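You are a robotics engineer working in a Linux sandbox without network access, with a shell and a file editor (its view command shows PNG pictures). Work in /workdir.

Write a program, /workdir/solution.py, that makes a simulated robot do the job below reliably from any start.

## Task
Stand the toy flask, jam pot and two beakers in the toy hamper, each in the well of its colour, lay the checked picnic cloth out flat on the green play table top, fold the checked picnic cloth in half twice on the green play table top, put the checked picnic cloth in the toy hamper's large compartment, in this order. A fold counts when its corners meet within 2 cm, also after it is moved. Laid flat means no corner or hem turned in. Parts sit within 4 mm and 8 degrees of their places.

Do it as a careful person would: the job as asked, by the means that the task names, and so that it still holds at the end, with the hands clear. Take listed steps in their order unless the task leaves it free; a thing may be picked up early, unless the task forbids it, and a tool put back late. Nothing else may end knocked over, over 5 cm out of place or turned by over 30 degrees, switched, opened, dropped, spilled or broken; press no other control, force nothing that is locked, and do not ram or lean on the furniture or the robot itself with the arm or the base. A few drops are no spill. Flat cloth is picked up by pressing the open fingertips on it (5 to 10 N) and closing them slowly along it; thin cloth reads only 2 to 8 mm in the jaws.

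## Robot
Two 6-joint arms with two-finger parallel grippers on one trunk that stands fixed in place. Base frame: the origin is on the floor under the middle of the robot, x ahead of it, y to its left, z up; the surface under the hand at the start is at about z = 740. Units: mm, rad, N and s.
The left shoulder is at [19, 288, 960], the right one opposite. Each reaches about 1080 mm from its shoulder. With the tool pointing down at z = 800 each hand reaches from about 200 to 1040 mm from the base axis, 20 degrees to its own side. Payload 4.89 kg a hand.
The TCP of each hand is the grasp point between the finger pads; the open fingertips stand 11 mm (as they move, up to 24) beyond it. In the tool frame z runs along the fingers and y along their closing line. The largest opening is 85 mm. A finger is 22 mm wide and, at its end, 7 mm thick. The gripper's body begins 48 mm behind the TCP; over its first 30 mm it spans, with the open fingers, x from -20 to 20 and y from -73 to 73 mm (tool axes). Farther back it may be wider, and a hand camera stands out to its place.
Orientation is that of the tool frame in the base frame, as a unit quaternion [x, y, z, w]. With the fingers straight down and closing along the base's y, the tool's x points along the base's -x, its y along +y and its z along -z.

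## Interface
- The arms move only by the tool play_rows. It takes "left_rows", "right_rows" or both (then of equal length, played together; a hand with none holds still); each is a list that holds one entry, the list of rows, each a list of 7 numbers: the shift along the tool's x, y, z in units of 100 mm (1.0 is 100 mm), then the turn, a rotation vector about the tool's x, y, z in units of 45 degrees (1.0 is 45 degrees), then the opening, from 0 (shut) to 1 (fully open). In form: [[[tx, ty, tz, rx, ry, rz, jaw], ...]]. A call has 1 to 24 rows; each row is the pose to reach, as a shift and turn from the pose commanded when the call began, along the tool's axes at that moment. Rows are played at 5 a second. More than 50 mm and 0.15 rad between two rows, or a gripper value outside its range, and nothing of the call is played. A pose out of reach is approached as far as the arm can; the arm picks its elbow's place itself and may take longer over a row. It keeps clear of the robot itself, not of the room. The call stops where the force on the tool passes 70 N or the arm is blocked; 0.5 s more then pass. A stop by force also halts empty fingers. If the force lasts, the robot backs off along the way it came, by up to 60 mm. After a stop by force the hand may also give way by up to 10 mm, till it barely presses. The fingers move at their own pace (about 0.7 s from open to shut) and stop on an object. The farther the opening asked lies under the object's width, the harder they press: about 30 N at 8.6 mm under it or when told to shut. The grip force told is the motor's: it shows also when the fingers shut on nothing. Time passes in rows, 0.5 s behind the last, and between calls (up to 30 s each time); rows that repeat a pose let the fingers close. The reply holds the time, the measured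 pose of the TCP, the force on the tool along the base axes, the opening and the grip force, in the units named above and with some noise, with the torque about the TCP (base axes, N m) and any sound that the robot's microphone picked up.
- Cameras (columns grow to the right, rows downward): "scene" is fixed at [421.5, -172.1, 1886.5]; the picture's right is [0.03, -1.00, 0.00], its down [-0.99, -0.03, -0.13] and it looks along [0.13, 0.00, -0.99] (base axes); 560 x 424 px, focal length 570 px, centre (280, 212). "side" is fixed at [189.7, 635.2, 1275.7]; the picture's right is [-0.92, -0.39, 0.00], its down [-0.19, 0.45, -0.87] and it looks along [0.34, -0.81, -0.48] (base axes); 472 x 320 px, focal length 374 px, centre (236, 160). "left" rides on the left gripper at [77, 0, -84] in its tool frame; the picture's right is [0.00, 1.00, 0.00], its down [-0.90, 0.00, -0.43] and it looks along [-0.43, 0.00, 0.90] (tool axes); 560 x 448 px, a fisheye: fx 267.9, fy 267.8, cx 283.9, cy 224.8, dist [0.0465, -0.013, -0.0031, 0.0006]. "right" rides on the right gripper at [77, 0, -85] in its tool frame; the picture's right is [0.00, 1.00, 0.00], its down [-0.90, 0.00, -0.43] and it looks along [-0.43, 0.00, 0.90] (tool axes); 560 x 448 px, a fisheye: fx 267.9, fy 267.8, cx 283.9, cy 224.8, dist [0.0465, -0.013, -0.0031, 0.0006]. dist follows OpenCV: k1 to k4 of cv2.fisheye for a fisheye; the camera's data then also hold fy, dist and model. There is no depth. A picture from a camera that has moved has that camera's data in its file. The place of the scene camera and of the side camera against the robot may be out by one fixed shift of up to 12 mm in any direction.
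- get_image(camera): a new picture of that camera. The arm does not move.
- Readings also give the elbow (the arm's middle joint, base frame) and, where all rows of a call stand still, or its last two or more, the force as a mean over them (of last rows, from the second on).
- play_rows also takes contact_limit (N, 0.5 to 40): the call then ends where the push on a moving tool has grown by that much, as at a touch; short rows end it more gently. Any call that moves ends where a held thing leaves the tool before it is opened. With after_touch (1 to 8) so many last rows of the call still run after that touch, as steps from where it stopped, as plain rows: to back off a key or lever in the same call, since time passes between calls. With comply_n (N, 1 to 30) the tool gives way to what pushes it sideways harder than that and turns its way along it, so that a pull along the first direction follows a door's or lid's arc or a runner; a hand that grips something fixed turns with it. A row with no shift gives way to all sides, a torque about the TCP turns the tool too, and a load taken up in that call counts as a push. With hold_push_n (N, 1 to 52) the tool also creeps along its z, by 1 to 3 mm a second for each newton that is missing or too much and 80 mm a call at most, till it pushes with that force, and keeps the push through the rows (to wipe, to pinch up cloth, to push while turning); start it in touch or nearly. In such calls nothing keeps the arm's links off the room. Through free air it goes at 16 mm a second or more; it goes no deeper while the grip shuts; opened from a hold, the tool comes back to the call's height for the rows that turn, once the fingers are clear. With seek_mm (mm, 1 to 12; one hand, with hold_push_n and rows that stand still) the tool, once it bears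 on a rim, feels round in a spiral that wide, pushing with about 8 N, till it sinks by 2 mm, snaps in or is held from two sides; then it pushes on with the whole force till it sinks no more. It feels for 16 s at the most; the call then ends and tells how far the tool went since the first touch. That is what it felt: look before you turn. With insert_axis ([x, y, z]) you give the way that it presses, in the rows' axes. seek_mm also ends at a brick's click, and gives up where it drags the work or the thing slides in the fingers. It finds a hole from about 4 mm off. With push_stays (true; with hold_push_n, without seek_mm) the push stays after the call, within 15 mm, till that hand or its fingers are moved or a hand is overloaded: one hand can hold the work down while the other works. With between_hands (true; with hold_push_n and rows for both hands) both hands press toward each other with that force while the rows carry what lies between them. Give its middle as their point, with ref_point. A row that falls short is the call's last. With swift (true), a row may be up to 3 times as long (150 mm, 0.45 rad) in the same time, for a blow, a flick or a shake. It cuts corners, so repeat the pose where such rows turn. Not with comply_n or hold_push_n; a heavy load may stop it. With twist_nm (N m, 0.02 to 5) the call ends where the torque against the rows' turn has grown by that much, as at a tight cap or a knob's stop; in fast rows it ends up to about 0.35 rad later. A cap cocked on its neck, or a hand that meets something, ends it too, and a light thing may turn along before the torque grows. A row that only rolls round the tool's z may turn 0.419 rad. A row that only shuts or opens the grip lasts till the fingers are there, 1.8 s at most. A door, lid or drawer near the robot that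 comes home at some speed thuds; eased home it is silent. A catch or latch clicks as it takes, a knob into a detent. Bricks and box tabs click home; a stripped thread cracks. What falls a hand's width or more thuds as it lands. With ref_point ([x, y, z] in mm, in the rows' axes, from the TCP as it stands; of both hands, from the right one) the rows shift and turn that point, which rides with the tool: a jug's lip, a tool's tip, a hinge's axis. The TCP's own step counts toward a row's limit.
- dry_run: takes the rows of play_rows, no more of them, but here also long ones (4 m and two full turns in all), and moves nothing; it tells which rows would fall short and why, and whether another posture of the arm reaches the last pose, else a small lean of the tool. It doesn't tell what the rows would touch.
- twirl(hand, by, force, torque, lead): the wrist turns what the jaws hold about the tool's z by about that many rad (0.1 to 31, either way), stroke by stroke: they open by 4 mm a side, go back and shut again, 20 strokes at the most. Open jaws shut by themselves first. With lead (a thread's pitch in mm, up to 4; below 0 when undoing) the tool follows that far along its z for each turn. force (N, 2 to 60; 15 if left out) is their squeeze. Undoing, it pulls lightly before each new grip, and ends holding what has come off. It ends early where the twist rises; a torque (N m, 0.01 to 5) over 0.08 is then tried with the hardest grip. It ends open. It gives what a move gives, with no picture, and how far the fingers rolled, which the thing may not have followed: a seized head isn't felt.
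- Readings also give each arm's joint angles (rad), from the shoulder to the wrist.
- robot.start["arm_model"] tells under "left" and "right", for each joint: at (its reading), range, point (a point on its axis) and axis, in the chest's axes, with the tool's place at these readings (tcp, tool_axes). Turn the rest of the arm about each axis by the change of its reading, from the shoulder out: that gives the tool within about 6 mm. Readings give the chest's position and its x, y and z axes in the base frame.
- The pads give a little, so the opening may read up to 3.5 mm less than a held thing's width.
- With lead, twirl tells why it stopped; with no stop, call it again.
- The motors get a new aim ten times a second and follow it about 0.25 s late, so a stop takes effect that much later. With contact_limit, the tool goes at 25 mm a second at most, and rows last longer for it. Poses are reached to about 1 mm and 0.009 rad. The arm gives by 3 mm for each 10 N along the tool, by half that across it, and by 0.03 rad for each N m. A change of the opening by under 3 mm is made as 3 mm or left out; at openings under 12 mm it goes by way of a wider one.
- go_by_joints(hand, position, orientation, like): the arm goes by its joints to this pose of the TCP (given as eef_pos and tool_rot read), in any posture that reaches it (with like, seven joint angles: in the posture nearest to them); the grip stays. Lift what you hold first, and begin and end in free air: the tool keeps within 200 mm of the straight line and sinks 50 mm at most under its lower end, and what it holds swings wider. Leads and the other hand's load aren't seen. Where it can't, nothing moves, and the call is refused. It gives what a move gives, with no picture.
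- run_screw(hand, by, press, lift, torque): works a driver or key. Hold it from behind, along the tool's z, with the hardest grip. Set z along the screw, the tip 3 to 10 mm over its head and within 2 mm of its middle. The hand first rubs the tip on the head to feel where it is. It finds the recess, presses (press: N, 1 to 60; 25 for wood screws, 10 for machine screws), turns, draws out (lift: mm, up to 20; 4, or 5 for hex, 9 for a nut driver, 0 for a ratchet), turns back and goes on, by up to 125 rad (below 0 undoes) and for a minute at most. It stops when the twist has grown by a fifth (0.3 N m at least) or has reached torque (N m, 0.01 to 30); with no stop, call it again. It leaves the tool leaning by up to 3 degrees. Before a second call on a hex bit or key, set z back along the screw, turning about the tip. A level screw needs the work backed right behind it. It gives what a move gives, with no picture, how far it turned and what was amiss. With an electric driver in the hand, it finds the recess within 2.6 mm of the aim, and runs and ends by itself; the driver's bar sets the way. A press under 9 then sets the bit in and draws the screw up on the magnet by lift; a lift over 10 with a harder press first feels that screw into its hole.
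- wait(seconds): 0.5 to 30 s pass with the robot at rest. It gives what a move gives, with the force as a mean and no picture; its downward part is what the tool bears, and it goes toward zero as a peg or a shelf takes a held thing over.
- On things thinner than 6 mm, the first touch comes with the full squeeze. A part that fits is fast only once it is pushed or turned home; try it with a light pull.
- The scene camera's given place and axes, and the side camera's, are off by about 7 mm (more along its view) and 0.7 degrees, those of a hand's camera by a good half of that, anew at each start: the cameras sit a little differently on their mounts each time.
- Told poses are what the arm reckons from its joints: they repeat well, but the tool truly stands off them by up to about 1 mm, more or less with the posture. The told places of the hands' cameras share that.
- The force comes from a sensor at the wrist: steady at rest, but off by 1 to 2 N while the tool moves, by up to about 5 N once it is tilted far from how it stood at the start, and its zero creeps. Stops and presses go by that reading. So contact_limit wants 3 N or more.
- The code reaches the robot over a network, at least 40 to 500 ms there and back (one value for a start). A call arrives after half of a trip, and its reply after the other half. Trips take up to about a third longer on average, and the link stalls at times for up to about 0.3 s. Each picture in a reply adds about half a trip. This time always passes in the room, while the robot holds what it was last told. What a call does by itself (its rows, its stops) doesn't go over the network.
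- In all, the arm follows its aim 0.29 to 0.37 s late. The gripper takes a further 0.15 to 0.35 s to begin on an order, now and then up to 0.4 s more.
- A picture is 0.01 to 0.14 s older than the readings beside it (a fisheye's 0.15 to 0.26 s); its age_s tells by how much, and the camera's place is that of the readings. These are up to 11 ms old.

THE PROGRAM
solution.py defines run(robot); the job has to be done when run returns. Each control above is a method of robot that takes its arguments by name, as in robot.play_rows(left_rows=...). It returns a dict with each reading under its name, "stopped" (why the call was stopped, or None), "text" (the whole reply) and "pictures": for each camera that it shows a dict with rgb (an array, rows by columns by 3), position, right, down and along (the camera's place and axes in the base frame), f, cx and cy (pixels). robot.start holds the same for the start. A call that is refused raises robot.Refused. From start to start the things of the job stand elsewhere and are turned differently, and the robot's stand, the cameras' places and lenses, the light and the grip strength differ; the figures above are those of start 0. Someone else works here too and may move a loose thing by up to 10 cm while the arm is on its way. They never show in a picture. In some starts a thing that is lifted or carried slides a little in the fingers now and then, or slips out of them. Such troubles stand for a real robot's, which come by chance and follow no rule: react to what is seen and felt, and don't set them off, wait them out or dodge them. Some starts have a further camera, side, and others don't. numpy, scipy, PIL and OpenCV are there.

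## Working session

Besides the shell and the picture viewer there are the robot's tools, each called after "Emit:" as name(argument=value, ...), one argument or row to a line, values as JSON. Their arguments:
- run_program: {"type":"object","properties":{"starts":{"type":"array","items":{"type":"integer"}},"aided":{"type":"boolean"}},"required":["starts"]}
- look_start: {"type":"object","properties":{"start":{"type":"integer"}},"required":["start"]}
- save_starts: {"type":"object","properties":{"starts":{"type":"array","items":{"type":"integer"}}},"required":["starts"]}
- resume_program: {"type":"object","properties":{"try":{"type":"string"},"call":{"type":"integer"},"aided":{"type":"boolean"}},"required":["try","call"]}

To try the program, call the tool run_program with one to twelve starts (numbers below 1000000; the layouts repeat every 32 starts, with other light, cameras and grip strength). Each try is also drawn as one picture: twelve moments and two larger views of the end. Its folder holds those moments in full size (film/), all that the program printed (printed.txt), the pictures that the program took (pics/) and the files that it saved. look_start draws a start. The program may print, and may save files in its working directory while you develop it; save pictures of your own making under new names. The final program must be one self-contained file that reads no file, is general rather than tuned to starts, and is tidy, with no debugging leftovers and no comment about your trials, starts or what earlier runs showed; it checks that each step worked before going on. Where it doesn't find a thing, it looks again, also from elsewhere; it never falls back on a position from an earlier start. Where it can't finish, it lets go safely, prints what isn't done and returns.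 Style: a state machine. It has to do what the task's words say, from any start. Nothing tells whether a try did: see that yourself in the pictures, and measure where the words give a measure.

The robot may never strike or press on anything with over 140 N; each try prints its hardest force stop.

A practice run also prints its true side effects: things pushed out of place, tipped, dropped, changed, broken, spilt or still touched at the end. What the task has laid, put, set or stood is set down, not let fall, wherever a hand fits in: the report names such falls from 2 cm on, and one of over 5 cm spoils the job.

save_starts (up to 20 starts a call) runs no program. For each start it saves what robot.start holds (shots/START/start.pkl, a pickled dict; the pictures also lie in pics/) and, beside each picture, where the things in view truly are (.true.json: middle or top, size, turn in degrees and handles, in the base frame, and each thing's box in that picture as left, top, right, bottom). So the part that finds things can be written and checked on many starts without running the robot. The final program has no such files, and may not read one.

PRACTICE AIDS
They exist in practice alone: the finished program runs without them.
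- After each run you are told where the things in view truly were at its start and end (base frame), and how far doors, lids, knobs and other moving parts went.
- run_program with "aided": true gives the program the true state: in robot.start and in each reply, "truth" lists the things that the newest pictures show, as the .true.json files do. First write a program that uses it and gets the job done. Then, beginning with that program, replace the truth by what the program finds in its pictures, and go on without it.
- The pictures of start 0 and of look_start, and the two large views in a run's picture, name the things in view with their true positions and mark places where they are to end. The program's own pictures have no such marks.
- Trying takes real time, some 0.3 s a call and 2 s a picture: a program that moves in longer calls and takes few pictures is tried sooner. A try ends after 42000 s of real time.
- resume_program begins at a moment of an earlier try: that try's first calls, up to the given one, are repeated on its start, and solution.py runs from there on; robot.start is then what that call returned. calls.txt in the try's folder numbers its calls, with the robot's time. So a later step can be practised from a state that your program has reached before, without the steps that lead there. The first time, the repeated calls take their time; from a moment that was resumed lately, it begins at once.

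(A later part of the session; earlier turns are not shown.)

```bash
cd /workdir/dev; cat p5*.py
```

```text
# ---------------------------------------------------------------------------------------- planning

Site = namedtuple("Site", "point outward cost draw", defaults=(0.0,))
Plan = namedtuple("Plan", "grips carry lay swing goal cost")


class Grip(namedtuple("Grip", "pose outward cost draw", defaults=(0.0, 0.0))):
    """Where open fingertips touch down on the cloth, and how far the hand draws inward while they shut."""

    @property
    def shift(self):
        return at(-self.draw * heading(self.outward), 0.0)


def poses_of(grips):
    return {hand: grip.pose for hand, grip in grips.items()}


class Room:
    """What the arms have to keep clear of, and poses and ways that do so."""

    SPARE = 4.0
    LEANS = np.arange(-0.8, 0.81, 0.1)

    def __init__(self, table, hamper):
        self.table, self.hamper = table, hamper
        self.loose, self.stood = {}, []

    @property
    def compartment(self):
        return Frame(self.hamper.world(COMPARTMENT), self.hamper.yaw)

    def in_well(self, toy):
        return Sighting(toy, at(self.hamper.world(toy.well), HAMPER_FLOOR_Z + toy.height / 2), UP)

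    def slack(self, hand, pose):
        """How far the arm is, in this pose, from its limits and from anything in the room."""
        posture = Posture(hand, pose)
        balls, index = posture.balls, np.arange(len(Posture.RADII))
        (x, y), z = np.moveaxis(self.table.local(balls), -1, 0), balls[..., 2]
        gaps = [TABLE_HALF[0] + GAP_TO_BACK_WALL - x,
                TABLE_HALF[1] + y + np.where(z - Posture.RADII > SILL_Z, GAP_TO_SIDE_WALL, GAP_TO_SILL),
                np.where(index < Posture.FINGERTIPS, np.inf, np.hypot(*np.maximum([z - TABLE_Z, -TABLE_HALF[0] - x], 0))),
                np.where(index < Posture.HAND_AND_WRIST, norm(np.maximum(np.abs(balls[..., :2]) - CHEST_HALF, 0)), np.inf)]
        local = self.hamper.local(balls)
        blocks = [(norm(np.maximum(np.abs(local - middle) - half, 0)), HAMPER_RIM_Z) for middle, half in HAMPER_WALLS]
        for thing in [*self.loose.values(), *map(self.in_well, self.stood)]:
            toy = thing.toy
            radius, rise = (toy.radius, toy.height / 2) if thing.upright else (toy.height / 2, toy.radius)
            blocks.append((np.maximum(norm((balls - thing.middle)[..., :2]) - radius, 0), thing.middle[2] + rise))
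        gaps += [np.hypot(beside, np.maximum(z - top, 0)) for beside, top in blocks]
        return np.minimum(posture.slack, np.min(np.min(gaps, axis=0) - Posture.RADII, axis=-1))

    def reaching(self, hand, pose):
        """The pose, leaned no more than it takes to reach it and clear the walls."""
        if self.slack(hand, pose) >= 2 * self.SPARE:
            return pose
        leaned = pose.but(lean=pose.lean + self.extra_leans(hand, pose.tip))
        return leaned[np.argmax(np.minimum(self.slack(hand, leaned), 2 * self.SPARE))]

    def extra_leans(self, hand, point):
        away = bearing(point - ARM_BASE[hand])
        ways = heading(np.array([away, *self.table.yaw - np.pi * np.array([0.25, 0.5, 0.0, 1.0]), away + np.pi]))
        return (np.arange(0.0, 1.21, 0.1)[:, None, None] * ways).reshape(-1, 2)

    def viewpoint(self, target, distance, yaw=0.1, aslant=0.1):
        """A pose from which the right hand's camera sees the target."""
        poses = Pose(target, yaw, self.extra_leans(RIGHT, target))
        poses = poses.shifted(-poses.rot @ (distance * unit([-aslant, 0.0, 1.0]) + CAMERA_MOUNT))
        return poses[np.argmax(np.minimum(self.slack(RIGHT, poses), 2 * self.SPARE))]

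    def is_clear(self, poses, stations):
        """Whether the way through the stations is free; arms that start in a tight spot may not go deeper."""
        path = path_through(poses, [{}, *stations], 25.0)
        gap = gap_between(*(Posture(hand, path[hand]).balls for hand in HANDS)) - self.SPARE
        slacks = [gap, *(self.slack(hand, path[hand]) for hand in HANDS)]
        return all(slack.min() >= min(0.0, slack[0] - 2) for slack in slacks)

    def way(self, poses, goals, height):
        """Stations that take the hands up, across at the height and down to their goals without meeting."""
        park = {hand: {hand: PARKED[hand].but(opening=poses[hand].opening)} for hand in HANDS}
        single = {hand: {hand: goals[hand]} if hand in goals else {} for hand in HANDS}
        for legs in ([goals], [single[RIGHT], single[LEFT]], [single[LEFT], single[RIGHT]],
                     [park[LEFT], single[RIGHT], single[LEFT]], [park[RIGHT], single[LEFT], single[RIGHT]],
                     [{**park[LEFT], **park[RIGHT]}, goals]):
            now, stations = dict(poses), []
            for leg in filter(None, legs):
                for part in (0.0, 0.5, 1.0):
                    between = {hand: Pose(*Pose.split(now[hand].numbers * (1 - part) + goal.numbers * part))
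                               for hand, goal in leg.items()}
                    stations.append({hand: self.reaching(hand, pose.shifted(UP * max(height - pose.tip[2], 0)))
                                     for hand, pose in between.items()})
                stations.append(leg)
                now.update(leg)
            if self.is_clear(poses, stations):
                return stations
        return None

    def ways_down(self, tips):
        """Series of shifts that bring cloth held at these tips onto a free part of the table, the simplest first."""
        def is_free(points, margin):
            return max(self.table.beyond(TABLE_HALF, points).max(), -self.hamper.beyond(HAMPER_HALF, points).min()) < -margin

        height = tips[:, 2].min() - TABLE_Z
        spots = self.table.world(list(product(range(-130, 131, 65), range(-280, 41, 40))))
        if height < 130 and is_free(tips, 5):
            yield [(12 - height) * UP]
        for spot in sorted(spots, key=lambda spot: norm(spot - HANDY_PLACE)):
            across, rise = spot - tips[:, :2].mean(axis=0), max(300 - height, 0)
            if is_free(tips[:, :2] + across, 90):
                yield [rise * UP, at(across, rise), at(across, 12 - height)]

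    def level_poses(self, hand, point, yaw, opening):
        """Poses whose level jaws touch down at the point, and a cost for each: endless where it isn't free."""
        leans = self.LEANS[:, None] * heading(yaw)
        ahead, rise = 8 * unit(leans) * ramp(norm(leans), 0.0, 0.2)[:, None], FINGER_HALF_WIDTH * np.sin(norm(leans))
        poses = Pose(point + at(ahead, rise), yaw, leans, opening)
        return poses, np.where(self.slack(hand, poses) >= self.SPARE, norm(leans) + norm(leans) ** 2, np.inf)

    def side_by_side(self, choices):
        """The cheapest poses, out of each hand's choices, that keep clear of each other, and their cost."""
        costs = sum(np.ix_(*(cost for _, cost in choices.values())))
        if len(choices) == 2 and np.isfinite(costs.min()):
            one, other = (Posture(hand, poses).balls for hand, (poses, _) in choices.items())
            costs = np.where(gap_between(one[:, None], other) >= 4 * self.SPARE, costs, np.inf)
        best = np.unravel_index(costs.argmin(), costs.shape)
        return {hand: poses[index] for (hand, (poses, _)), index in zip(choices.items(), best)}, costs.min()

    def grips(self, sites, opening):
        """The ways for the hands to pinch, each at one of its sites, cheapest first."""
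        choices = {hand: [] for hand in sites}
        for hand in sites:
            for site, flip in product(sites[hand], (-0.5, 0.5)):
                away = bearing(site.point - ARM_BASE[hand])
                yaw = away + wrap(site.outward + flip * np.pi - away)
                poses, costs = self.level_poses(hand, site.point, yaw, opening)
                if np.isfinite(costs.min()) and self.table.beyond(TABLE_HALF, site.point) < -18:
                    choices[hand].append((site, (poses, costs + site.cost + 0.02 * abs(yaw - away))))
        ways = []
        for chosen in product(*choices.values()):
            poses, cost = self.side_by_side({hand: choice for hand, (_, choice) in zip(sites, chosen)})
            if np.isfinite(cost):
                ways.append({hand: Grip(poses[hand], site.outward, cost / len(sites), site.draw)
                             for hand, (site, _) in zip(sites, chosen)})
        return sorted(ways, key=lambda way: sum(grip.cost for grip in way.values()))

    def slides(self, spots, start, goal):
        """Ways, each with its cost, in which open fingertips on these spots of the cloth slide it from frame to frame.

        The fingers spread a little on the way, which keeps the cloth taut, and they turn it away from the table's edge.
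        """
        swing, pair = goal.yaw - start.yaw, len(spots) == 2
        for hands, yaws in product(permutations(HANDS) if pair else [[RIGHT]],
                                   product(np.arange(-2, 2.1, 1 if pair else 0.25) * np.pi, repeat=len(spots))):
            stations, cost = [], 0.0
            for part in np.linspace(0, 1, 2 + int(3 * abs(swing))):
                detour = 35 * min(abs(swing), 1.0) * np.sin(np.pi * part) * heading(self.table.yaw)
                frame = Frame(start.origin + (goal.origin - start.origin) * part + detour, start.yaw + swing * part)
                points = at(frame.world(np.array(spots) * (1 + 0.02 * abs(swing) * part)), TABLE_Z + 2)
                poses, leaning = self.side_by_side({hand: self.level_poses(hand, point, frame.yaw + yaw, 60.0)
                                                    for hand, point, yaw in zip(hands, points, yaws)})
                stations.append({hand: poses[hand].but(tip=at(point, poses[hand].tip[2])) for hand, point in zip(hands, points)})
                cost += leaning + sum(0.01 * abs(pose.yaw) for pose in poses.values())
                if np.isinf(cost):
                    break
            else:
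                if self.is_clear({**PARKED, **stations[0]}, stations):
                    yield cost, stations

    def stations(self, route):
        """How far the hands have to lean beyond the route's steps, endlessly if that won't do, and its stations."""
        steps, best = [step for part in route for step in part], dict.fromkeys(HANDS, (np.inf, []))
        for hand, flip in product(HANDS, (0.0, -np.pi, np.pi)):
            cost, poses = 0.05 * abs(flip), []
            for ideal in (step.pose(hand, self.table, flip) for step in steps):
                if cost >= best[hand][0]:
                    break
                pose = ideal
                if self.slack(hand, ideal) < 0:
                    pose = self.reaching(hand, ideal)
                    pose = pose.shifted(ideal.lower_pad - pose.lower_pad)
                    cost += 3 * norm(pose.lean - ideal.lean) / len(steps) if self.slack(hand, pose) >= -2 else np.inf
                poses.append(pose)
            best[hand] = min(best[hand], (cost, poses), key=lambda entry: entry[0])
        stations = (dict(zip(HANDS, pair)) for pair in zip(*(poses for _, poses in best.values())))
        return sum(cost for cost, _ in best.values()), Route(*(list(islice(stations, len(part))) for part in route))

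    def places(self, hold, tips):
        """Frames, each with a cost, in which the cloth fits on the table and the tips reach, now and next time."""
        origins = Map(self.table, TABLE_HALF, 12.0).points[..., :2].reshape(-1, 1, 2)
        border, places = np.vstack([spaced(np.array(hold.footprint), 30.0), hold.footprint]), []
        for yaw in self.table.yaw + np.radians(hold.headings if hold.dip else np.arange(-180, 180, 15)):
            points = origins + rotated(border, yaw)
            crowding = np.maximum(self.table.beyond(TABLE_HALF - 30, points), -self.hamper.beyond(HAMPER_HALF + 45, points))
            cost = (np.maximum(crowding.max(axis=1), 0) / 24) ** 3 + 0.25 * abs(wrap(yaw - hold.lead))
            cost += norm(points.mean(axis=1) - HANDY_PLACE) / 500
            cost += 2 * ramp(norm(origins + rotated(hold.next_grips, yaw) - ARM_BASE[LEFT][:2]).min(axis=1), 930, 1030)
            for (hand, tip), back in product(tips.items(), (0,) if hold.dip else (0, hold.slope[0][0])):
                spots = origins[:, 0] + rotated(tip - (back, 0), yaw)
                distance, (x, y) = norm(spots - ARM_BASE[hand][:2]), self.table.local(spots).T
                cost += 0.3 * ramp(distance, 950, 1090) if back else ramp(distance, 900, 1050)
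                cost[(distance > (1090 if back else 1040)) | (x > TABLE_HALF[0] - 45) | (y < 70 - TABLE_HALF[1])] = np.inf
            for _ in range(3):
                best = cost.argmin()
                places.append((cost[best], Frame(origins[best, 0], yaw)))
                cost[norm(origins[:, 0] - origins[best]) < 20] = np.inf
        return [place for place in places if place[0] < 6]

    def track(self, goal, hold, tips):
        """The frames and heights that held cloth is drawn through to the goal.

        With a dip, the free hem first hangs below the table's near edge, which combs it backward.
        """
        if not hold.dip:
            return [(Frame(goal.world((-back, 0)), goal.yaw), height) for back, height in hold.slope]
        landing = [(back, height) for back, height in hold.slope if height < hold.dip]
        track = self.track(goal, Hold(landing, 0), tips)
        while self.table.local(track[0][0].world(tips))[:, 0].max() > -TABLE_HALF[0] - 40:
            (origin, yaw), _ = track[0]
            bend = np.clip(self.table.yaw - yaw, -0.12, 0.12)
            track.insert(0, (Frame(origin - 20 * heading(yaw + bend / 2), yaw + bend), hold.dip))
        return [(track[0][0], hold.slope[0][1]), *track[:-len(landing):3], *track[-len(landing):]]

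    def carrying(self, grips, start, goal, hold):
        """The plan that takes the pinched cloth from the start frame to the goal frame, or None."""
        spots = {hand: start.local(grip.pose.tip + grip.shift) for hand, grip in grips.items()}
        wide = {hand: hold.widened(spot) for hand, spot in spots.items()}
        track, floor = self.track(goal, hold, list(wide.values())), floor_under(goal.origin, self.hamper)
        first, top = track[0]
        first_swing = wrap(first.yaw - start.yaw)
        swing = first_swing + goal.yaw - first.yaw
        choices = {}
        for hand, grip in grips.items():
            yaw = grip.pose.yaw + swing
            poses = Pose(at(goal.world(wide[hand]), floor + track[-1][1] + FINGER_HALF_WIDTH * np.sin(np.abs(self.LEANS))),
                         yaw, self.LEANS[:, None] * heading(yaw), 0.0)
            cost = 0.5 * norm(poses.lean) + 0.6 * norm(poses.lean - rotated(grip.pose.lean, swing))
            opened = poses.but(opening=44.0).shifted(at(hold.stroke * heading(grip.outward + swing), 0))
            choices[hand] = poses, np.where(np.minimum(self.slack(hand, poses), self.slack(hand, opened)) >= 1, cost, np.inf)
        ends, cost = self.side_by_side(choices)
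        if np.isinf(cost):
            return None

        def station(frame, tips, height, part=1.0):
            turned = frame.yaw - first.yaw + first_swing
            return {hand: self.reaching(hand, Pose(
                at(frame.world(tips[hand]), floor + height), grip.pose.yaw + turned,
                rotated(grip.pose.lean * (1 - part) + rotated(ends[hand].lean, -swing) * part, turned), 0.0))
                for hand, grip in grips.items()}

        carry = [station(Frame(start.origin + (first.origin - start.origin) * part, first.yaw - first_swing * (1 - part)),
                         spots, top, part) for part in np.linspace(0, 1, 5)]
        lay = [station(frame, wide, height) for frame, height in track[:-1]] + [ends]
        if not self.is_clear({**PARKED, **poses_of(grips)}, carry + lay):
            return None
        return Plan(grips, carry, lay, swing, goal, cost)

    def plan(self, ways, start, places, hold):
        """The cheapest plan out of the ways to grip and the places to lay the cloth, or None."""
        tries = []
        for grips, (cost, goal) in product(ways, places):
            swing = wrap(goal.yaw - start.yaw)
            line = bearing(grips[RIGHT].pose.tip - grips[LEFT].pose.tip) + swing if len(grips) == 2 else -1.0
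            rolls = [bearing(goal.origin - ARM_BASE[hand][:2]) - grip.pose.yaw - swing for hand, grip in grips.items()]
            if -2.6 < line < 0.6 and np.max(np.abs(rolls)) < np.pi:
                tries.append((cost + sum(grip.cost for grip in grips.values()) + 0.1 * abs(swing), grips, goal))
        best, failures = None, Counter()
        for cost, grips, goal in sorted(tries, key=lambda entry: entry[0]):
            if best and cost > best.cost - 0.15 or sum(failures.values()) > 160:
                break
            if failures[id(grips)] < 12 and failures[id(goal)] < 4:
                plan = self.carrying(grips, start, goal, hold)
                if plan and (not best or cost + plan.cost < best.cost):
                    best = plan._replace(cost=cost + plan.cost)
                failures.update((id(grips), id(goal)))
        return best

    def plan_on_table(self, ways, start, hold):
        """The cheapest plan that lays the cloth on the table: over its edge, else down a long or a short slope."""
        plans, plain = [], hold._replace(dip=0.0)
        kinds = [(plain, 1.5), (plain._replace(slope=np.array(hold.slope) * (0.82, 1.0)), 2.0)]
        for kind, cost in [(hold, 0.0), *kinds] if hold.dip else [(kind, cost - 1.5) for kind, cost in kinds]:
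            if ways and not any(plan.cost < cost + 1.0 for plan in plans):
                tips = {hand: hold.widened(start.local(grip.pose.tip)) for hand, grip in ways[0].items()}
                plan = self.plan(ways, start, self.places(kind, tips), kind)
                plans += [plan._replace(cost=plan.cost + cost)] if plan else []
        return min(plans, key=lambda plan: plan.cost, default=None)


class Hold(namedtuple("Hold", "slope stroke footprint next_grips lead widen dip headings",
                      defaults=((), [(0, 0)], 0.0, 0.0, 0.0, (0, 15)))):
    """How held cloth comes down, in a frame at the held corner, hem or fold with x the way that it is drawn.

    The slope lists the tips' distances back from the end and their heights. The hands move apart by widen
    before it, and outward by the stroke as they open. The lead is the heading that suits best.
    """

    def widened(self, tip):
        return tip + (0, np.sign(tip[1]) * self.widen / 2)


HANDY_PLACE = np.array([620.0, -100.0])
LANDING = [(30, 38), (-10, 30), (0, 6)]
CORNER_HOLD = Hold([(410, 380), *LANDING], 27, [(20, 0), (-260, 100), (-390, 0), (-260, -100)], [(-45, 0)], 2.0)
HALF_CLOTH = CLOTH_SIDE / 2 * np.array([(0, -1), (0, 1), (-1, 1), (-1, -1)])
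FOLD_HOLD = Hold([(200, 150), (200, 124), (140, 98), (60, 48), (0, 5)], 0, HALF_CLOTH, side_middles(HALF_CLOTH)[::2], dip=65.0)


def hem_hold(span, widen, surer_side, combed):
    """Both hands on one edge. Unless they are a side's length apart, some cloth lies beyond the less sure corner."""
    skew = np.arccos(min(CLOTH_SIDE / span, 1.0))
    beyond = 0.8 * (CLOTH_SIDE * (np.cos(skew) + np.sin(skew)) - span)
    left, right = (span / 2 + (beyond if way * surer_side < 0 else 0.0) for way in (1, -1))
    front, back = 30, 30 - CLOTH_SIDE * np.cos(skew)
    footprint = np.array([(front, -span / 2), (front, span / 2), (back, left), (back, -right)])
    return Hold([(310, 290), (300, 245), (160, 125), *LANDING], 27, footprint, side_middles(footprint),
                widen=widen, dip=120.0 if combed else 0.0)


def corner_sites(cloth, corner, hamper, lead, paired):
    """Where to pinch with both fingertips on the cloth next to a corner: across either edge, or along the middle.

    A hem held at both ends is best pinched along its length, for a flap that leads the way is apt to turn under.
    """
    middle, sites = unit(corner.sides.sum(axis=0)), []
    for inward in (*(unit(middle - side * (side @ middle)) for side in corner.sides), middle):
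        if inward is middle:
            spots, cost = corner.point + (CORNER_INSET + np.arange(8, 24, 3)[:, None]) * middle, 0.5 * ramp(corner.angle, 0.9, 1.4)
        else:
            along = unit(middle - inward * (inward @ middle))
            spots, cost = corner.point + CORNER_INSET * inward + np.arange(14, 40, 3)[:, None] * along, 0.0
        leading = -inward @ heading(lead)
        cost, draw = cost + (0.8 * abs(leading) if paired else 0.4 * (1 - leading)), paired * CORNER_PINCH / 4 * (1 - leading ** 2)
        for index, spot in enumerate(spots):
            if cloth.depth(spot + 26 * inward) > 7 and cloth.depth(spot - 22 * inward) > 2:
                sites.append(Site(at(spot, floor_under(spot, hamper) + 5), bearing(-inward), cost + 0.12 * index, draw))
                break
    return sites


class Step(namedtuple("Step", "tips height roll lean opening", defaults=(0.0, SIDE_LEAN, 0.0))):
    """Both hands as they lean in to hold a cloth's side edges by their faces; the roll turns the held end over.

    The tips are given in the table's frame, the left one first.
    """

    def pose(self, hand, table, flip):
        """A flip of half a turn changes only the side that the hand's camera is on."""
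        tips = table.world(self.tips)
        across = unit(tips[0] - tips[1])
        return Pose(at(tips[HANDS.index(hand)], TABLE_Z + self.height), bearing(-left_of(across)) + flip + SIDE[hand] * self.roll,
                    -SIDE[hand] * self.lean * across, self.opening)

    def opened(self, opening, out=0.0, up=0.0):
        """The step with the jaws opened away from the lower fingertips, and these moved out and up."""
        inward, rise = rotated((opening / 2, -13 * (opening / FULL_OPENING) ** 2), self.lean)
        return self._replace(tips=self.tips + (out - inward) * OUTWARD, height=self.height + up + rise, opening=opening)

    def leaving(self, rise):
        """Steps that draw the lower fingertips out from under the cloth, with the upper ones well clear of it."""
        return [self.opened(13.0, 3), self.opened(34.0, 3), self.opened(34.0, 19, rise), self.opened(34.0, 32, rise + 35)]


Route = namedtuple("Route", "enter shut lift land leave")
OUTWARD = np.array([(0.0, 1.0), (0.0, -1.0)])


class Strip(namedtuple("Strip", "near far")):
    """Folded cloth at the table's near edge: its near and its far corners in the table's frame, the left ones first."""

    @classmethod
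    def of(cls, corners):
        return cls(*(end[np.argsort(-end[:, 1])] for end in corners[np.argsort(corners[:, 0])].reshape(2, 2, 2)))

    @property
    def overhang(self):
        return -TABLE_HALF[0] - self.near[:, 0]

    def tips(self, inset):
        part = (-TABLE_HALF[0] - GRIP_OFF_EDGE - self.near[:, :1]) / (self.far - self.near)[:, :1]
        return self.near + part * (self.far - self.near) - inset * OUTWARD

    def scoop(self, inset):
        """Steps that bring the lower fingertips under the side edges, and steps that raise them as the jaws shut."""
        held = Step(self.tips(inset), 1.0)
        return ([held.opened(50.0, out, up) for out, up in ((inset + 11, 13), (inset + 11, -18), (0, -18))],
                [held.opened(opening, 0, -0.35 * opening) for opening in (44.0, 38.0, 32.0, 26.0, 20.0, 14.0, 14.0, 0.0)])

    def folding(self, drawn):
        """The route that lays the near end on the far one, once the cloth is drawn that far toward the robot."""
        tips, along = self.tips(11), unit(self.far - self.near)
        beyond_tips = (tips - self.near)[:, :1] + 4 + drawn / 30
        start, end = tips - (drawn, 0), self.far - 11 * OUTWARD - along * beyond_tips - (drawn, 0)
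        rising = [(-0.06, 50, 0.4, 0.85)] if drawn else [(0.03, 18, 0.25, 0.8), (0.16, 56, 0.8, 0.9)]
        lift, land = ([Step(start + part * (end - start) - 3 * np.sin(roll) * OUTWARD, height, roll, lean)
                       for part, height, roll, lean in half] for half in (
            [*rising, (0.33, 105, 1.3, 1.1), (0.5, norm(end - start).mean() / 2 - 14, np.pi / 2, 1.1)],
            [(0.67, 105, 1.85, 1.1), (0.85, 52, 2.35, 0.95), (0.96, 24, 2.9, 0.8), (1.0, 11, np.pi, 0.8)]))
        return Route(*self.scoop(11), lift, land, land[-1].leaving(2))

    def packing(self, place):
        """The route that hangs the cloth by its near end and lays it, far end first, in the middle of that frame.

        The hands come a little closer, since rolling them stretches the cloth between their fingertips.
        """
        tips = self.tips(18 + 5)
        length = np.mean(self.far[:, 0] - tips[:, 0])
        end = (CLOTH_SIDE / 4 - 3 - length, 0) + norm(tips[0] - tips[1]) / 2 * OUTWARD
        above, short, end = (place.world(end + (back, 0)) for back in (length + 8, 35, 0))
        lift = [Step(tips, 12), Step(tips + (10, 0), 30, 0.3, 0.85), Step(tips + (70, 0), 120, 0.8, 1.0),
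                Step(tips + (110, 0), length + 50, 0.9, 1.0), Step(above, length + 50, 0.9, 1.0)]
        land = [Step(above, length + 15, 0.9, 1.0), Step(short, 58, 0.7), Step(end + 2 * OUTWARD, 15, 0.0, 0.55)]
        return Route(*self.scoop(18), lift, land, land[-1].leaving(16))
```

```bash
cd /workdir/dev; sed -n 1,420p p6*.py
```

```text
# ---------------------------------------------------------------------------------------- the job

class State(Enum):
    SURVEY = "find the table and the hamper"
    STAND_TOYS = "stand the toys in their wells"
    SEE_CLOTH = "see how the cloth lies"
    LAY_FLAT = "lay the cloth out flat"
    SMOOTH = "smooth the cloth"
    FOLD_ONCE = "fold the cloth in half"
    SLIDE = "slide the folded cloth to the table's edge"
    FOLD_TWICE = "fold the cloth in half again"
    PACK = "put the cloth in the hamper"
    CHECK = "make sure that the hamper is packed"
    DONE = "done"


class HeldToy(namedtuple("HeldToy", "toy foot axis")):
    """A toy in the right hand: its foot and its axis in the tool's axes, from the tip."""

    @classmethod
    def of(cls, sighting, pose):
        return cls(sighting.toy, (sighting.level(0) - pose.tip) @ pose.rot, sighting.axis @ pose.rot)

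    def seen_from(self, pose):
        axis = pose.rot @ self.axis
        return Sighting(self.toy, pose.tip + pose.rot @ self.foot + axis * self.toy.height / 2, axis)

    def standing(self, foot, yaw, tilt=0.0):
        """The hand's pose, or poses, that hold the toy with its foot there, upright or tilted."""
        lean = np.arctan2(-self.axis[0], -self.axis[2])
        pose = Pose(foot, yaw, (lean - np.sign(lean) * tilt) * heading(yaw), 2 * self.toy.radius - 5)
        return pose.shifted(-pose.rot @ self.foot)

    def lying(self, spot, top_bearing):
        """The hand's pose, or poses, that lay the toy on its side at the spot."""
        return self.standing(spot + self.toy.radius * UP, wrap(top_bearing + np.pi * (self.axis[0] > 0)), np.pi / 2)


class Job:
    """The state machine: each state's method looks, acts once and returns the next state."""

    MOST_VISITS = {State.SURVEY: 5, State.STAND_TOYS: 24, State.SEE_CLOTH: 150, State.LAY_FLAT: 30, State.SMOOTH: 40,
                   State.SLIDE: 30}
    MOST_TROUBLES_IN_A_ROW = 5
    TOY_CARRY_Z = TABLE_Z + 63

    def __init__(self, robot):
        self.arms = Arms(robot)
        self.first_views = [View(picture, np.zeros(6)) for name, picture in robot.start["pictures"].items() if name != "side"]
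        self.room = self.cloth = self.cloth_place = None
        self.toy_taken_at = None
        self.lead = np.pi
        self.tried, self.shares, self.smoothed = [], [], []
        self.folds_begun, self.cloth_steps_done = 0, 0
        self.overrun, self.lengths = -1.0, None
        self.visits = Counter()

    def work(self):
        state, troubles = State.SURVEY, Counter()
        while state is not State.DONE:
            self.visits[state] += 1
            if self.visits[state] > self.MOST_VISITS.get(state, 10) or troubles[state] >= self.MOST_TROUBLES_IN_A_ROW:
                break
            if state is not State.SEE_CLOTH: print("==", state.name)  #DBG
            try:
                troubles[state], state = 0, getattr(self, state.name.lower())()
            except Trouble as trouble:
                print(f"While trying to {state.value}: {trouble}")
                self.let_go()
                if state not in (State.SURVEY, State.STAND_TOYS):
                    troubles[state] += 1
                    state = State.SEE_CLOTH
        self.let_go()

    def steps_left(self):
        toys_stand = self.room and len(self.room.stood) == len(TOYS)
        cloth_steps = [State.LAY_FLAT, State.FOLD_ONCE, State.FOLD_TWICE, State.PACK]
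        return [State.STAND_TOYS] * (not toys_stand) + cloth_steps[self.cloth_steps_done:]

    # ------------------------------------------------------------------------------------ moving about

    def travel(self, goals, height=TRAVEL_Z):
        stations = self.room.way(self.arms.poses(), goals, height)
        if stations is None:
            raise Trouble("there is no free way for the hands")
        self.arms.move(*stations)

    def look_at(self, point, *viewpoint):
        self.travel({LEFT: PARKED[LEFT], RIGHT: self.room.viewpoint(point, *viewpoint)})
        return self.arms.look()

    def lift(self, hands, height, opening):
        """Opens the hands, so that neither finger sinks, and draws them back along their fingers."""
        poses = {hand: pose.but(opening=opening).shifted(max(opening - pose.opening, 0) / 2 * abs(pose.rot[2, 1]) * UP)
                 for hand, pose in self.arms.poses(hands).items()}
        with suppress(Trouble):
            self.arms.move(poses, {}, {hand: pose.shifted(-height * pose.rot[:, 2]) for hand, pose in poses.items()}, step=20)

    def let_go(self):
        """Puts down whatever the hands hold and takes them out of the way."""
        for step in (self.put_toy_back, self.put_cloth_down, self.open_hands, lambda: self.travel(PARKED)):
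            try:
                if self.room:
                    step()
            except Trouble as trouble:
                print(f"While letting go: {trouble}")

    def open_hands(self):
        shut = [hand for hand in HANDS if self.arms.asked[hand] < 40]
        if shut:
            self.lift(shut, 20, 44.0)

    # ------------------------------------------------------------------------------------ the room

    def survey(self):
        """Finds the table and the hamper, and from the wells how the right camera sits on its mount."""
        views, self.first_views = self.first_views or [self.arms.look(name) for name in ("scene", *HANDS)], None
        table = find_table(views)
        hampers = [(view, find_hamper(view, table)) for view in views] if table else []
        hampers = [(norm(view.position - at(found.origin, TABLE_Z)), found) for view, found in hampers if found]
        if not hampers:
            self.arms.move({hand: pose.shifted((-25, 25, 25)) for hand, pose in self.arms.poses().items()})
            raise Trouble("the table and the hamper are not in sight")
        self.room = room = Room(table, min(hampers, key=lambda entry: entry[0])[1])
        sights = []
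        for spot, distance, yaw in (((WELL_ROW_X, 0), 215, -0.4), ((WELL_ROW_X, 0), 215, 1.9), ((0, -60), 340, 1.57)):
            view = self.look_at(at(room.hamper.world(spot), WELL_RIM_Z), distance + 15 * (self.visits[State.SURVEY] - 1), yaw)
            room.hamper = find_hamper(view, table) or room.hamper
            sights.append((view, room.hamper))
        self.arms.mount_error, room.hamper = calibrate(sights, room.hamper)
        overview = self.look_at(at(table.world((-40, -100)), TABLE_Z), 440)
        closer = find_table([overview, *(view for view, _ in sights)])
        room.table = closer if closer and norm(closer.origin - table.origin) < 50 else table
        KEEP.update(cal=self.arms.mount_error, hamper=tuple(room.hamper))  #DBG
        return State.STAND_TOYS

    def follow_hamper(self, view):
        """Takes over the hamper's place from its wells, else from its outline; tells whether it was moved far."""
        room = self.room
        wells = {toy: find_well(view, toy, room.hamper) for toy in TOYS if toy not in room.stood}
        if all(found is None for found in wells.values()):
            wells = {toy: self.seat_of(toy, view) for toy in room.stood}
        shifts = [found[:2] - room.hamper.world(toy.well) for toy, found in wells.items() if found is not None]
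        print("hamper", np.round(shifts, 1).tolist())  #DBG
        if shifts:
            shift = np.median(shifts, axis=0)
            room.hamper = Frame(room.hamper.origin + shift * ramp(norm(shift), 0.0, 2.0), room.hamper.yaw)
            return False
        seen = find_hamper(view, room.table)
        if seen is None:
            raise Trouble("the hamper is not in sight")
        print("hamper outline", seen.origin - room.hamper.origin, np.degrees(seen.yaw - room.hamper.yaw).round(1))  #DBG
        moved = norm(seen.origin - room.hamper.origin) + 100 * abs(seen.yaw - room.hamper.yaw) > 8
        if moved:
            room.hamper = seen
        return moved

    # ------------------------------------------------------------------------------------ the toys

    def stand_toys(self):
        waiting = [toy for toy in TOYS if toy not in self.room.stood]
        if not waiting:
            return State.SEE_CLOTH
        toy = min(waiting, key=lambda toy: self.visits[toy] // 4)
        self.visits[toy] += 1
        if toy not in self.room.loose:
            self.search_toy(toy)
        elif self.room.loose[toy].upright:
            self.put_in_well(self.room.loose.pop(toy))
        else:
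            self.stand_up(self.room.loose.pop(toy))
        return State.STAND_TOYS

    def search_toy(self, wanted):
        """Looks from one place after another till the toy is seen, noting the other toys on the way."""
        room = self.room
        room.loose = {}
        for spot, yaw, aslant in (((20, -180), 1.57, 0.42), ((0, 0), 0.1, 0.1), ((40, -180), 0.0, 0.42), ((190, -40), 0.0, 0.3),
                                  ((-40, -420), 0.0, 0.3), ((180, -420), 0.0, 0.3), ((0, 0), 1.57, 0.42)):
            view = self.look_at(at(room.hamper.world(spot), WELL_RIM_Z), 330, yaw, aslant)
            if aslant < 0.2:
                self.follow_hamper(view)
                room.stood += [toy for toy in TOYS if toy not in room.stood and self.is_in_well(toy, view)]
            found = [find_toy(view, toy, room.table, room.hamper) for toy in TOYS if toy not in (*room.stood, *room.loose)]
            room.loose.update({sighting.toy: sighting for sighting in found if sighting})
            if wanted in (*room.stood, *room.loose):
                return
        raise Trouble(f"the {wanted.name} is not in sight")

    def seat_of(self, toy, view):
        """The toy's middle, if the view shows it standing in its well; else None."""
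        expected = self.room.in_well(toy)
        seen = expected.fitted(view, LEVEL_AXES)
        print("in well", toy.name, norm(seen.middle - expected.middle).round(1), round(seen.likeness(view, view.colour(toy.colour)), 2))  #DBG
        if norm(seen.middle - expected.middle) < 5 and seen.likeness(view, view.colour(toy.colour)) > 0.6:
            return seen.middle
        return None

    def is_in_well(self, toy, view):
        return self.seat_of(toy, view) is not None

    def toy_grip(self, sighting, purposes):
        """The best pose to take the toy in, and a function that gives the pose to put it down in once it is held.

        Each purpose gives a choice of such poses for a held toy; the first that can be served is taken.
        """
        room, toy = self.room, sighting.toy
        away = bearing(sighting.middle - ARM_BASE[RIGHT])
        turns = np.arange(-2.4, 2.5, 0.2) if sighting.upright else wrap(bearing(sighting.axis) - away + np.array([0, np.pi]))
        yaw, lean = (grid.ravel() for grid in np.meshgrid(away + turns, np.arange(-1.1, 1.11, 0.1)))
        grips = Pose(sighting.level(toy.grip_at), yaw, lean[:, None] * heading(yaw), 2 * toy.radius + 18)
        grips = grips.shifted((10 if sighting.upright else 6) * grips.rot[..., 2])
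        slack = np.minimum(room.slack(RIGHT, grips), room.slack(RIGHT, grips.shifted(70 * UP)))
        ideal = np.zeros(2) if sighting.upright else -np.pi / 4 * sighting.axis[:2]
        costs = 2 * norm(grips.lean - ideal) + 0.1 * np.abs(yaw - np.pi / 2) - ramp(slack, 0, 15)
        for places, index in product(purposes, sorted(np.flatnonzero(slack > 0), key=costs.__getitem__)[:80]):
            ends = places(HeldToy.of(sighting, grips[index]))
            free = np.minimum(room.slack(RIGHT, ends.shifted(4 * UP)), room.slack(RIGHT, ends.shifted(60 * UP))) > 0
            if free.any():
                return grips[index], lambda held: places(held)[tuple(np.argwhere(free)[0])]
        raise Trouble(f"the {toy.name} can't be reached")

    def take_toy(self, sighting, *purposes):
        """Takes the toy, looking again from above it and once more before the jaws shut."""
        arms, toy = self.arms, sighting.toy
        for _ in range(3):
            grip, place = self.toy_grip(sighting, purposes)
            self.travel({RIGHT: grip.shifted(UP * (toy.height - toy.grip_at + 35))})
            seen, sighting = sighting, find_toy(arms.look(), toy, self.room.table, self.room.hamper)
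            if sighting is None or sighting.upright != seen.upright:
                raise Trouble(f"the {toy.name} is not where it was")
            if norm(sighting.level(0) - seen.level(0)) < 5:
                break
        grip = grip.shifted(sighting.middle - seen.middle)
        touched = arms.move({RIGHT: grip.but(tip=at(grip.tip, arms.pose(RIGHT).tip[2] - 10))}, {RIGHT: grip}, contact_limit=6)
        view = arms.look()
        seen = sighting.fitted(view, LEVEL_AXES)
        print("take", toy.name, "lean %.1f" % norm(grip.lean), seen.middle - sighting.middle, round(seen.likeness(view, view.colour(toy.colour)), 2))  #DBG
        if touched or norm(seen.middle - sighting.middle) > 4 or seen.likeness(view, view.colour(toy.colour)) < 0.5:
            raise Trouble(f"the {toy.name} is not between the jaws")
        self.toy_taken_at = grip.but(opening=2 * toy.radius - 5)
        arms.move({RIGHT: self.toy_taken_at}, hold=2)
        if abs(arms.width(RIGHT) - 2 * toy.radius) > 3.8:
            raise Trouble(f"the jaws did not shut on the {toy.name}")
        return HeldToy.of(seen.fitted(arms.look(), LEVEL_AXES), arms.pose(RIGHT)), place

    def after_sliding(self, held, view):
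        """The held toy as it now sits in the jaws."""
        pose = self.arms.pose(RIGHT)
        seen = held.seen_from(pose).fitted(view, np.eye(3), pose.rot[:, 1])
        if seen.likeness(view, view.colour(held.toy.colour)) < 0.4:
            raise Trouble(f"the {held.toy.name} has shifted in the jaws")
        now = HeldToy.of(seen, pose)
        print("slid", now.foot - held.foot, (now.axis - held.axis)[0] * 57 // 1)  #DBG
        return now if norm((now.foot - held.foot) / (2.0, 2.0, 3.0)) > 1 else held

    def put_in_well(self, sighting):
        arms, room, toy = self.arms, self.room, sighting.toy
        turns = np.array([1.57, 1.3, 1.85, -1.57])
        held, place = self.take_toy(sighting, lambda held: held.standing(room.in_well(toy).level(0), room.hamper.yaw + turns))
        above = (self.TOY_CARRY_Z - HAMPER_FLOOR_Z) * UP
        for reach in (1.3, 2.6, 2.0):
            for _ in range(3):
                beside = place(held).shifted(above + at(48 * heading(room.hamper.yaw), 0))
                self.travel({RIGHT: room.reaching(RIGHT, beside)}, beside.tip[2])
                view = arms.look()
                if not self.follow_hamper(view):
                    break
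            held = self.after_sliding(held, view)
            if self.feel_for_well(place(held), above, reach):
                break
        else:
            raise Trouble(f"the {toy.name} does not go into its well")
        self.release_toy()
        if self.is_in_well(toy, arms.look()):
            room.stood.append(toy)

    def feel_for_well(self, seated, above, reach):
        """Lowers the toy gently, on the spot and then that far round it, till it sinks past the well's rim."""
        arms, rim = self.arms, (WELL_RIM_Z + 5 - HAMPER_FLOOR_Z) * UP
        arms.move({RIGHT: seated.shifted(above)}, {RIGHT: seated.shifted(rim + 4 * UP)}, step=25)
        for offset in (np.zeros(2), *reach * heading(np.arange(5) * 0.8 * np.pi + reach)):
            aim = seated.shifted(at(offset, 0))
            arms.move({RIGHT: aim.shifted(rim)}, {}, {RIGHT: aim.shifted(-6 * UP)}, step=5, contact_limit=4)
            print("set", arms.pose(RIGHT).tip - seated.tip)  #DBG
            if arms.pose(RIGHT).tip[2] < seated.tip[2] + 7:
                return True
            arms.move({RIGHT: aim.shifted(rim)})
        return False

    def stand_up(self, sighting):
        """Stands a fallen toy on a bare part of the table; where that is out of reach, first lays it more handily."""
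        room = self.room
        view = self.look_at(sighting.middle, 260)
        sighting = find_toy(view, sighting.toy, room.table, room.hamper)
        if sighting is None or sighting.upright:
            return
        grid = Map(room.table, TABLE_HALF - 20, 5.0)
        bare = np.pad(view.sample([view.green], grid.points)[0] > 0.5, 1).astype(np.uint8)
        spots = grid.points[::5, ::5][cv2.distanceTransform(bare, cv2.DIST_L2, 3)[1:-1:5, 1:-1:5] * grid.pitch > 55]
        spots = spots[np.argsort(norm(spots - sighting.middle) + norm(spots[:, :2] - HANDY_PLACE))[:12], None]
        yaws = np.array([0.0, 0.6, -0.6, 1.2, -1.2, 1.8, -1.8, 2.4, -2.4])
        homeward = bearing(ARM_BASE[RIGHT] - sighting.middle) + yaws[:5]
        held, place = self.take_toy(sighting, lambda held: held.standing(spots, yaws), lambda held: held.lying(spots, homeward))
        self.travel({RIGHT: place(held).shifted(25 * UP)})
        self.toy_taken_at = place(self.after_sliding(held, self.arms.look()))
        self.put_toy_back()

    def put_toy_back(self):
        place, self.toy_taken_at = self.toy_taken_at, None
        if place and self.arms.width(RIGHT) > place.opening + 1:
            if norm((self.arms.pose(RIGHT).tip - place.tip)[:2]) > 15:
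                self.travel({RIGHT: place.shifted(20 * UP)}, TRAVEL_Z + 15)
            self.arms.move({RIGHT: place.shifted(6 * UP)}, {RIGHT: place.shifted(-8 * UP)}, step=5, contact_limit=4)
            self.release_toy()

    def release_toy(self):
        self.toy_taken_at = None
        pose = self.arms.pose(RIGHT).but(opening=self.arms.width(RIGHT) + 9)
        self.arms.move({RIGHT: pose}, {}, {RIGHT: pose.shifted(60 * UP)}, step=25)

    # ------------------------------------------------------------------------------------ handling the cloth

    def see_cloth(self):
        """Looks at the cloth and chooses the step that its shape calls for."""
        room = self.room
        self.cloth = cloth = self.find_cloth(360 if self.folds_begun else 440)
        if self.folds_begun == 2 and room.hamper.beyond(HAMPER_HALF, cloth.centre) < 0:
            return State.CHECK
        for folds in range(self.folds_begun, 0, -1):
            if self.is_folded(cloth, folds):
                self.cloth_steps_done = 1 + folds
                room.table = find_near_edge(cloth.view, room.table)
                ready = self.strip().overhang.min() > OVERHANG - 5 and self.is_lined_up()
                return (State.FOLD_TWICE, State.PACK)[folds - 1] if ready else State.SLIDE
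        self.folds_begun, self.cloth_steps_done = 0, int(self.is_flat(cloth))
        return State.FOLD_ONCE if self.cloth_steps_done else self.flattening_step()

    def find_cloth(self, distance):
        """The cloth as it lies now, seen whole from above."""
        room = self.room
        for spot in room.table.world([(-40, -150), (0, 130), (100, -250), (-150, -250), (150, 200)]):
            for _ in range(3):
                view = self.look_at(at(spot if self.cloth_place is None else self.cloth_place, TABLE_Z), distance)
                cloth = Cloth(view, room.table, room.hamper)
                self.cloth_place = cloth.centre if cloth.seen else None
                print("SEE", TS(), *(("share %.2f" % cloth.share, cloth.whole, cloth.sides.round(), "unev %.1f" % cloth.unevenness) if cloth.seen else ()))  #DBG
                if not cloth.seen or cloth.whole:
                    break
                distance += 40
            if cloth.seen:
                return cloth
        raise Trouble("the cloth is not in sight")

    def holding(self):
        return [hand for hand in HANDS if self.arms.asked[hand] == 0 and self.arms.width(hand) > 0.4]

    def reach_cloth(self, poses):
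        """Takes the hands to the cloth and, if it lies spread or folded, makes sure that it is still there."""
        self.travel(poses)
        if self.cloth.unevenness < 14 and self.cloth.has_moved(self.arms.look()):
            raise Trouble("the cloth has been moved")

    def pinch(self, grips, push, upright=False):
        """Presses the open fingertips on the cloth and shuts them slowly, so that a ridge rises between them.

        For a ridge that stays upright, the jaws clamp it only once the fingertips are just off the table.
        """
        arms = self.arms
        self.reach_cloth(poses_of(grips))
        for wider in (0, 8, 16):
            opening = wider + float(max(grip.pose.opening for grip in grips.values()))
            if wider:
                arms.move(*({hand: grip.pose.but(opening=opening).shifted(rise * UP) for hand, grip in grips.items()}
                            for rise in (10, 10, 0)))
            openings = [opening] * 5 + list(np.linspace(opening, 12, int(opening) // 6)[1:]) + [0.0] * 2 * (not upright)
            now = arms.poses(grips)
            with suppress(Trouble):
                arms.move(*({hand: now[hand].but(opening=jaw).shifted(grip.shift * (1 - jaw / opening))
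                             for hand, grip in grips.items()} for jaw in openings), hold_push_n=push + wider / 4)
            W = [arms.width(hand) for hand in grips]  #DBG
            eased = {hand: pose.shifted((2 + ARM_GIVE * push) * UP) for hand, pose in arms.poses(grips).items()}
            with suppress(Trouble):
                arms.move(eased, {hand: pose.but(opening=0.0) for hand, pose in eased.items()}, step=3, hold=1)
            print("pinched", W, [(hand[0], arms.width(hand), round(arms.pose(hand).tip[2] - 740, 1), round(float(norm(grips[hand].pose.lean)), 1)) for hand in grips])  #DBG
            grips = {hand: grip for hand, grip in grips.items() if hand not in self.holding()}
            if not grips:
                return
        raise Trouble("the pinch missed the cloth")

    def carry(self, stations, step, **options):
        self.arms.move(*stations, step=step, hold=1, **options)
        if len(self.holding()) < len(stations[0]):
            raise Trouble("the cloth has slipped out of the jaws")

    def open_out(self, outward, stroke):
        """Opens the jaws while they press on the cloth, which spreads the ridge; the hands give way outward."""
        poses, openings = self.arms.poses(outward), np.array([13, 13, 13, 13, 13, 20, 27, 34, 41, 48, 48])
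        stations = [{hand: pose.but(opening=jaw).shifted(at(stroke * jaw / openings[-1] * heading(outward[hand]), 0))
                     for hand, pose in poses.items()} for jaw in openings]
        self.arms.move(stations[0], hold=1)
        self.arms.move(*stations[1:], hold_push_n=5)
        print("opened", [(round(self.arms.pose(h).tip[2] - 740, 1), self.arms.readings[h + "_contact_force"][2]) for h in outward])  #DBG
        self.lift(outward, 40, openings[-1])

    def lay(self, plan):
        self.lead = plan.goal.yaw
        self.arms.move(*plan.lay[:-1], step=30)
        self.arms.move(plan.lay[-1], step=8)
        SNAP(self, "laid")  #DBG
        outward = {hand: grip.outward + plan.swing for hand, grip in plan.grips.items()}
        self.tried = [np.array([plan.lay[-1][hand].tip[:2] + 60 * heading(way) for hand, way in outward.items()])]
        self.cloth_place = plan.goal.world((-CLOTH_SIDE / 2, 0))
        self.smoothed = []
        self.open_out(outward, CORNER_HOLD.stroke)

    def put_cloth_down(self):
        """Lowers lifted cloth onto the table; a hand that has lost its hold goes along."""
```

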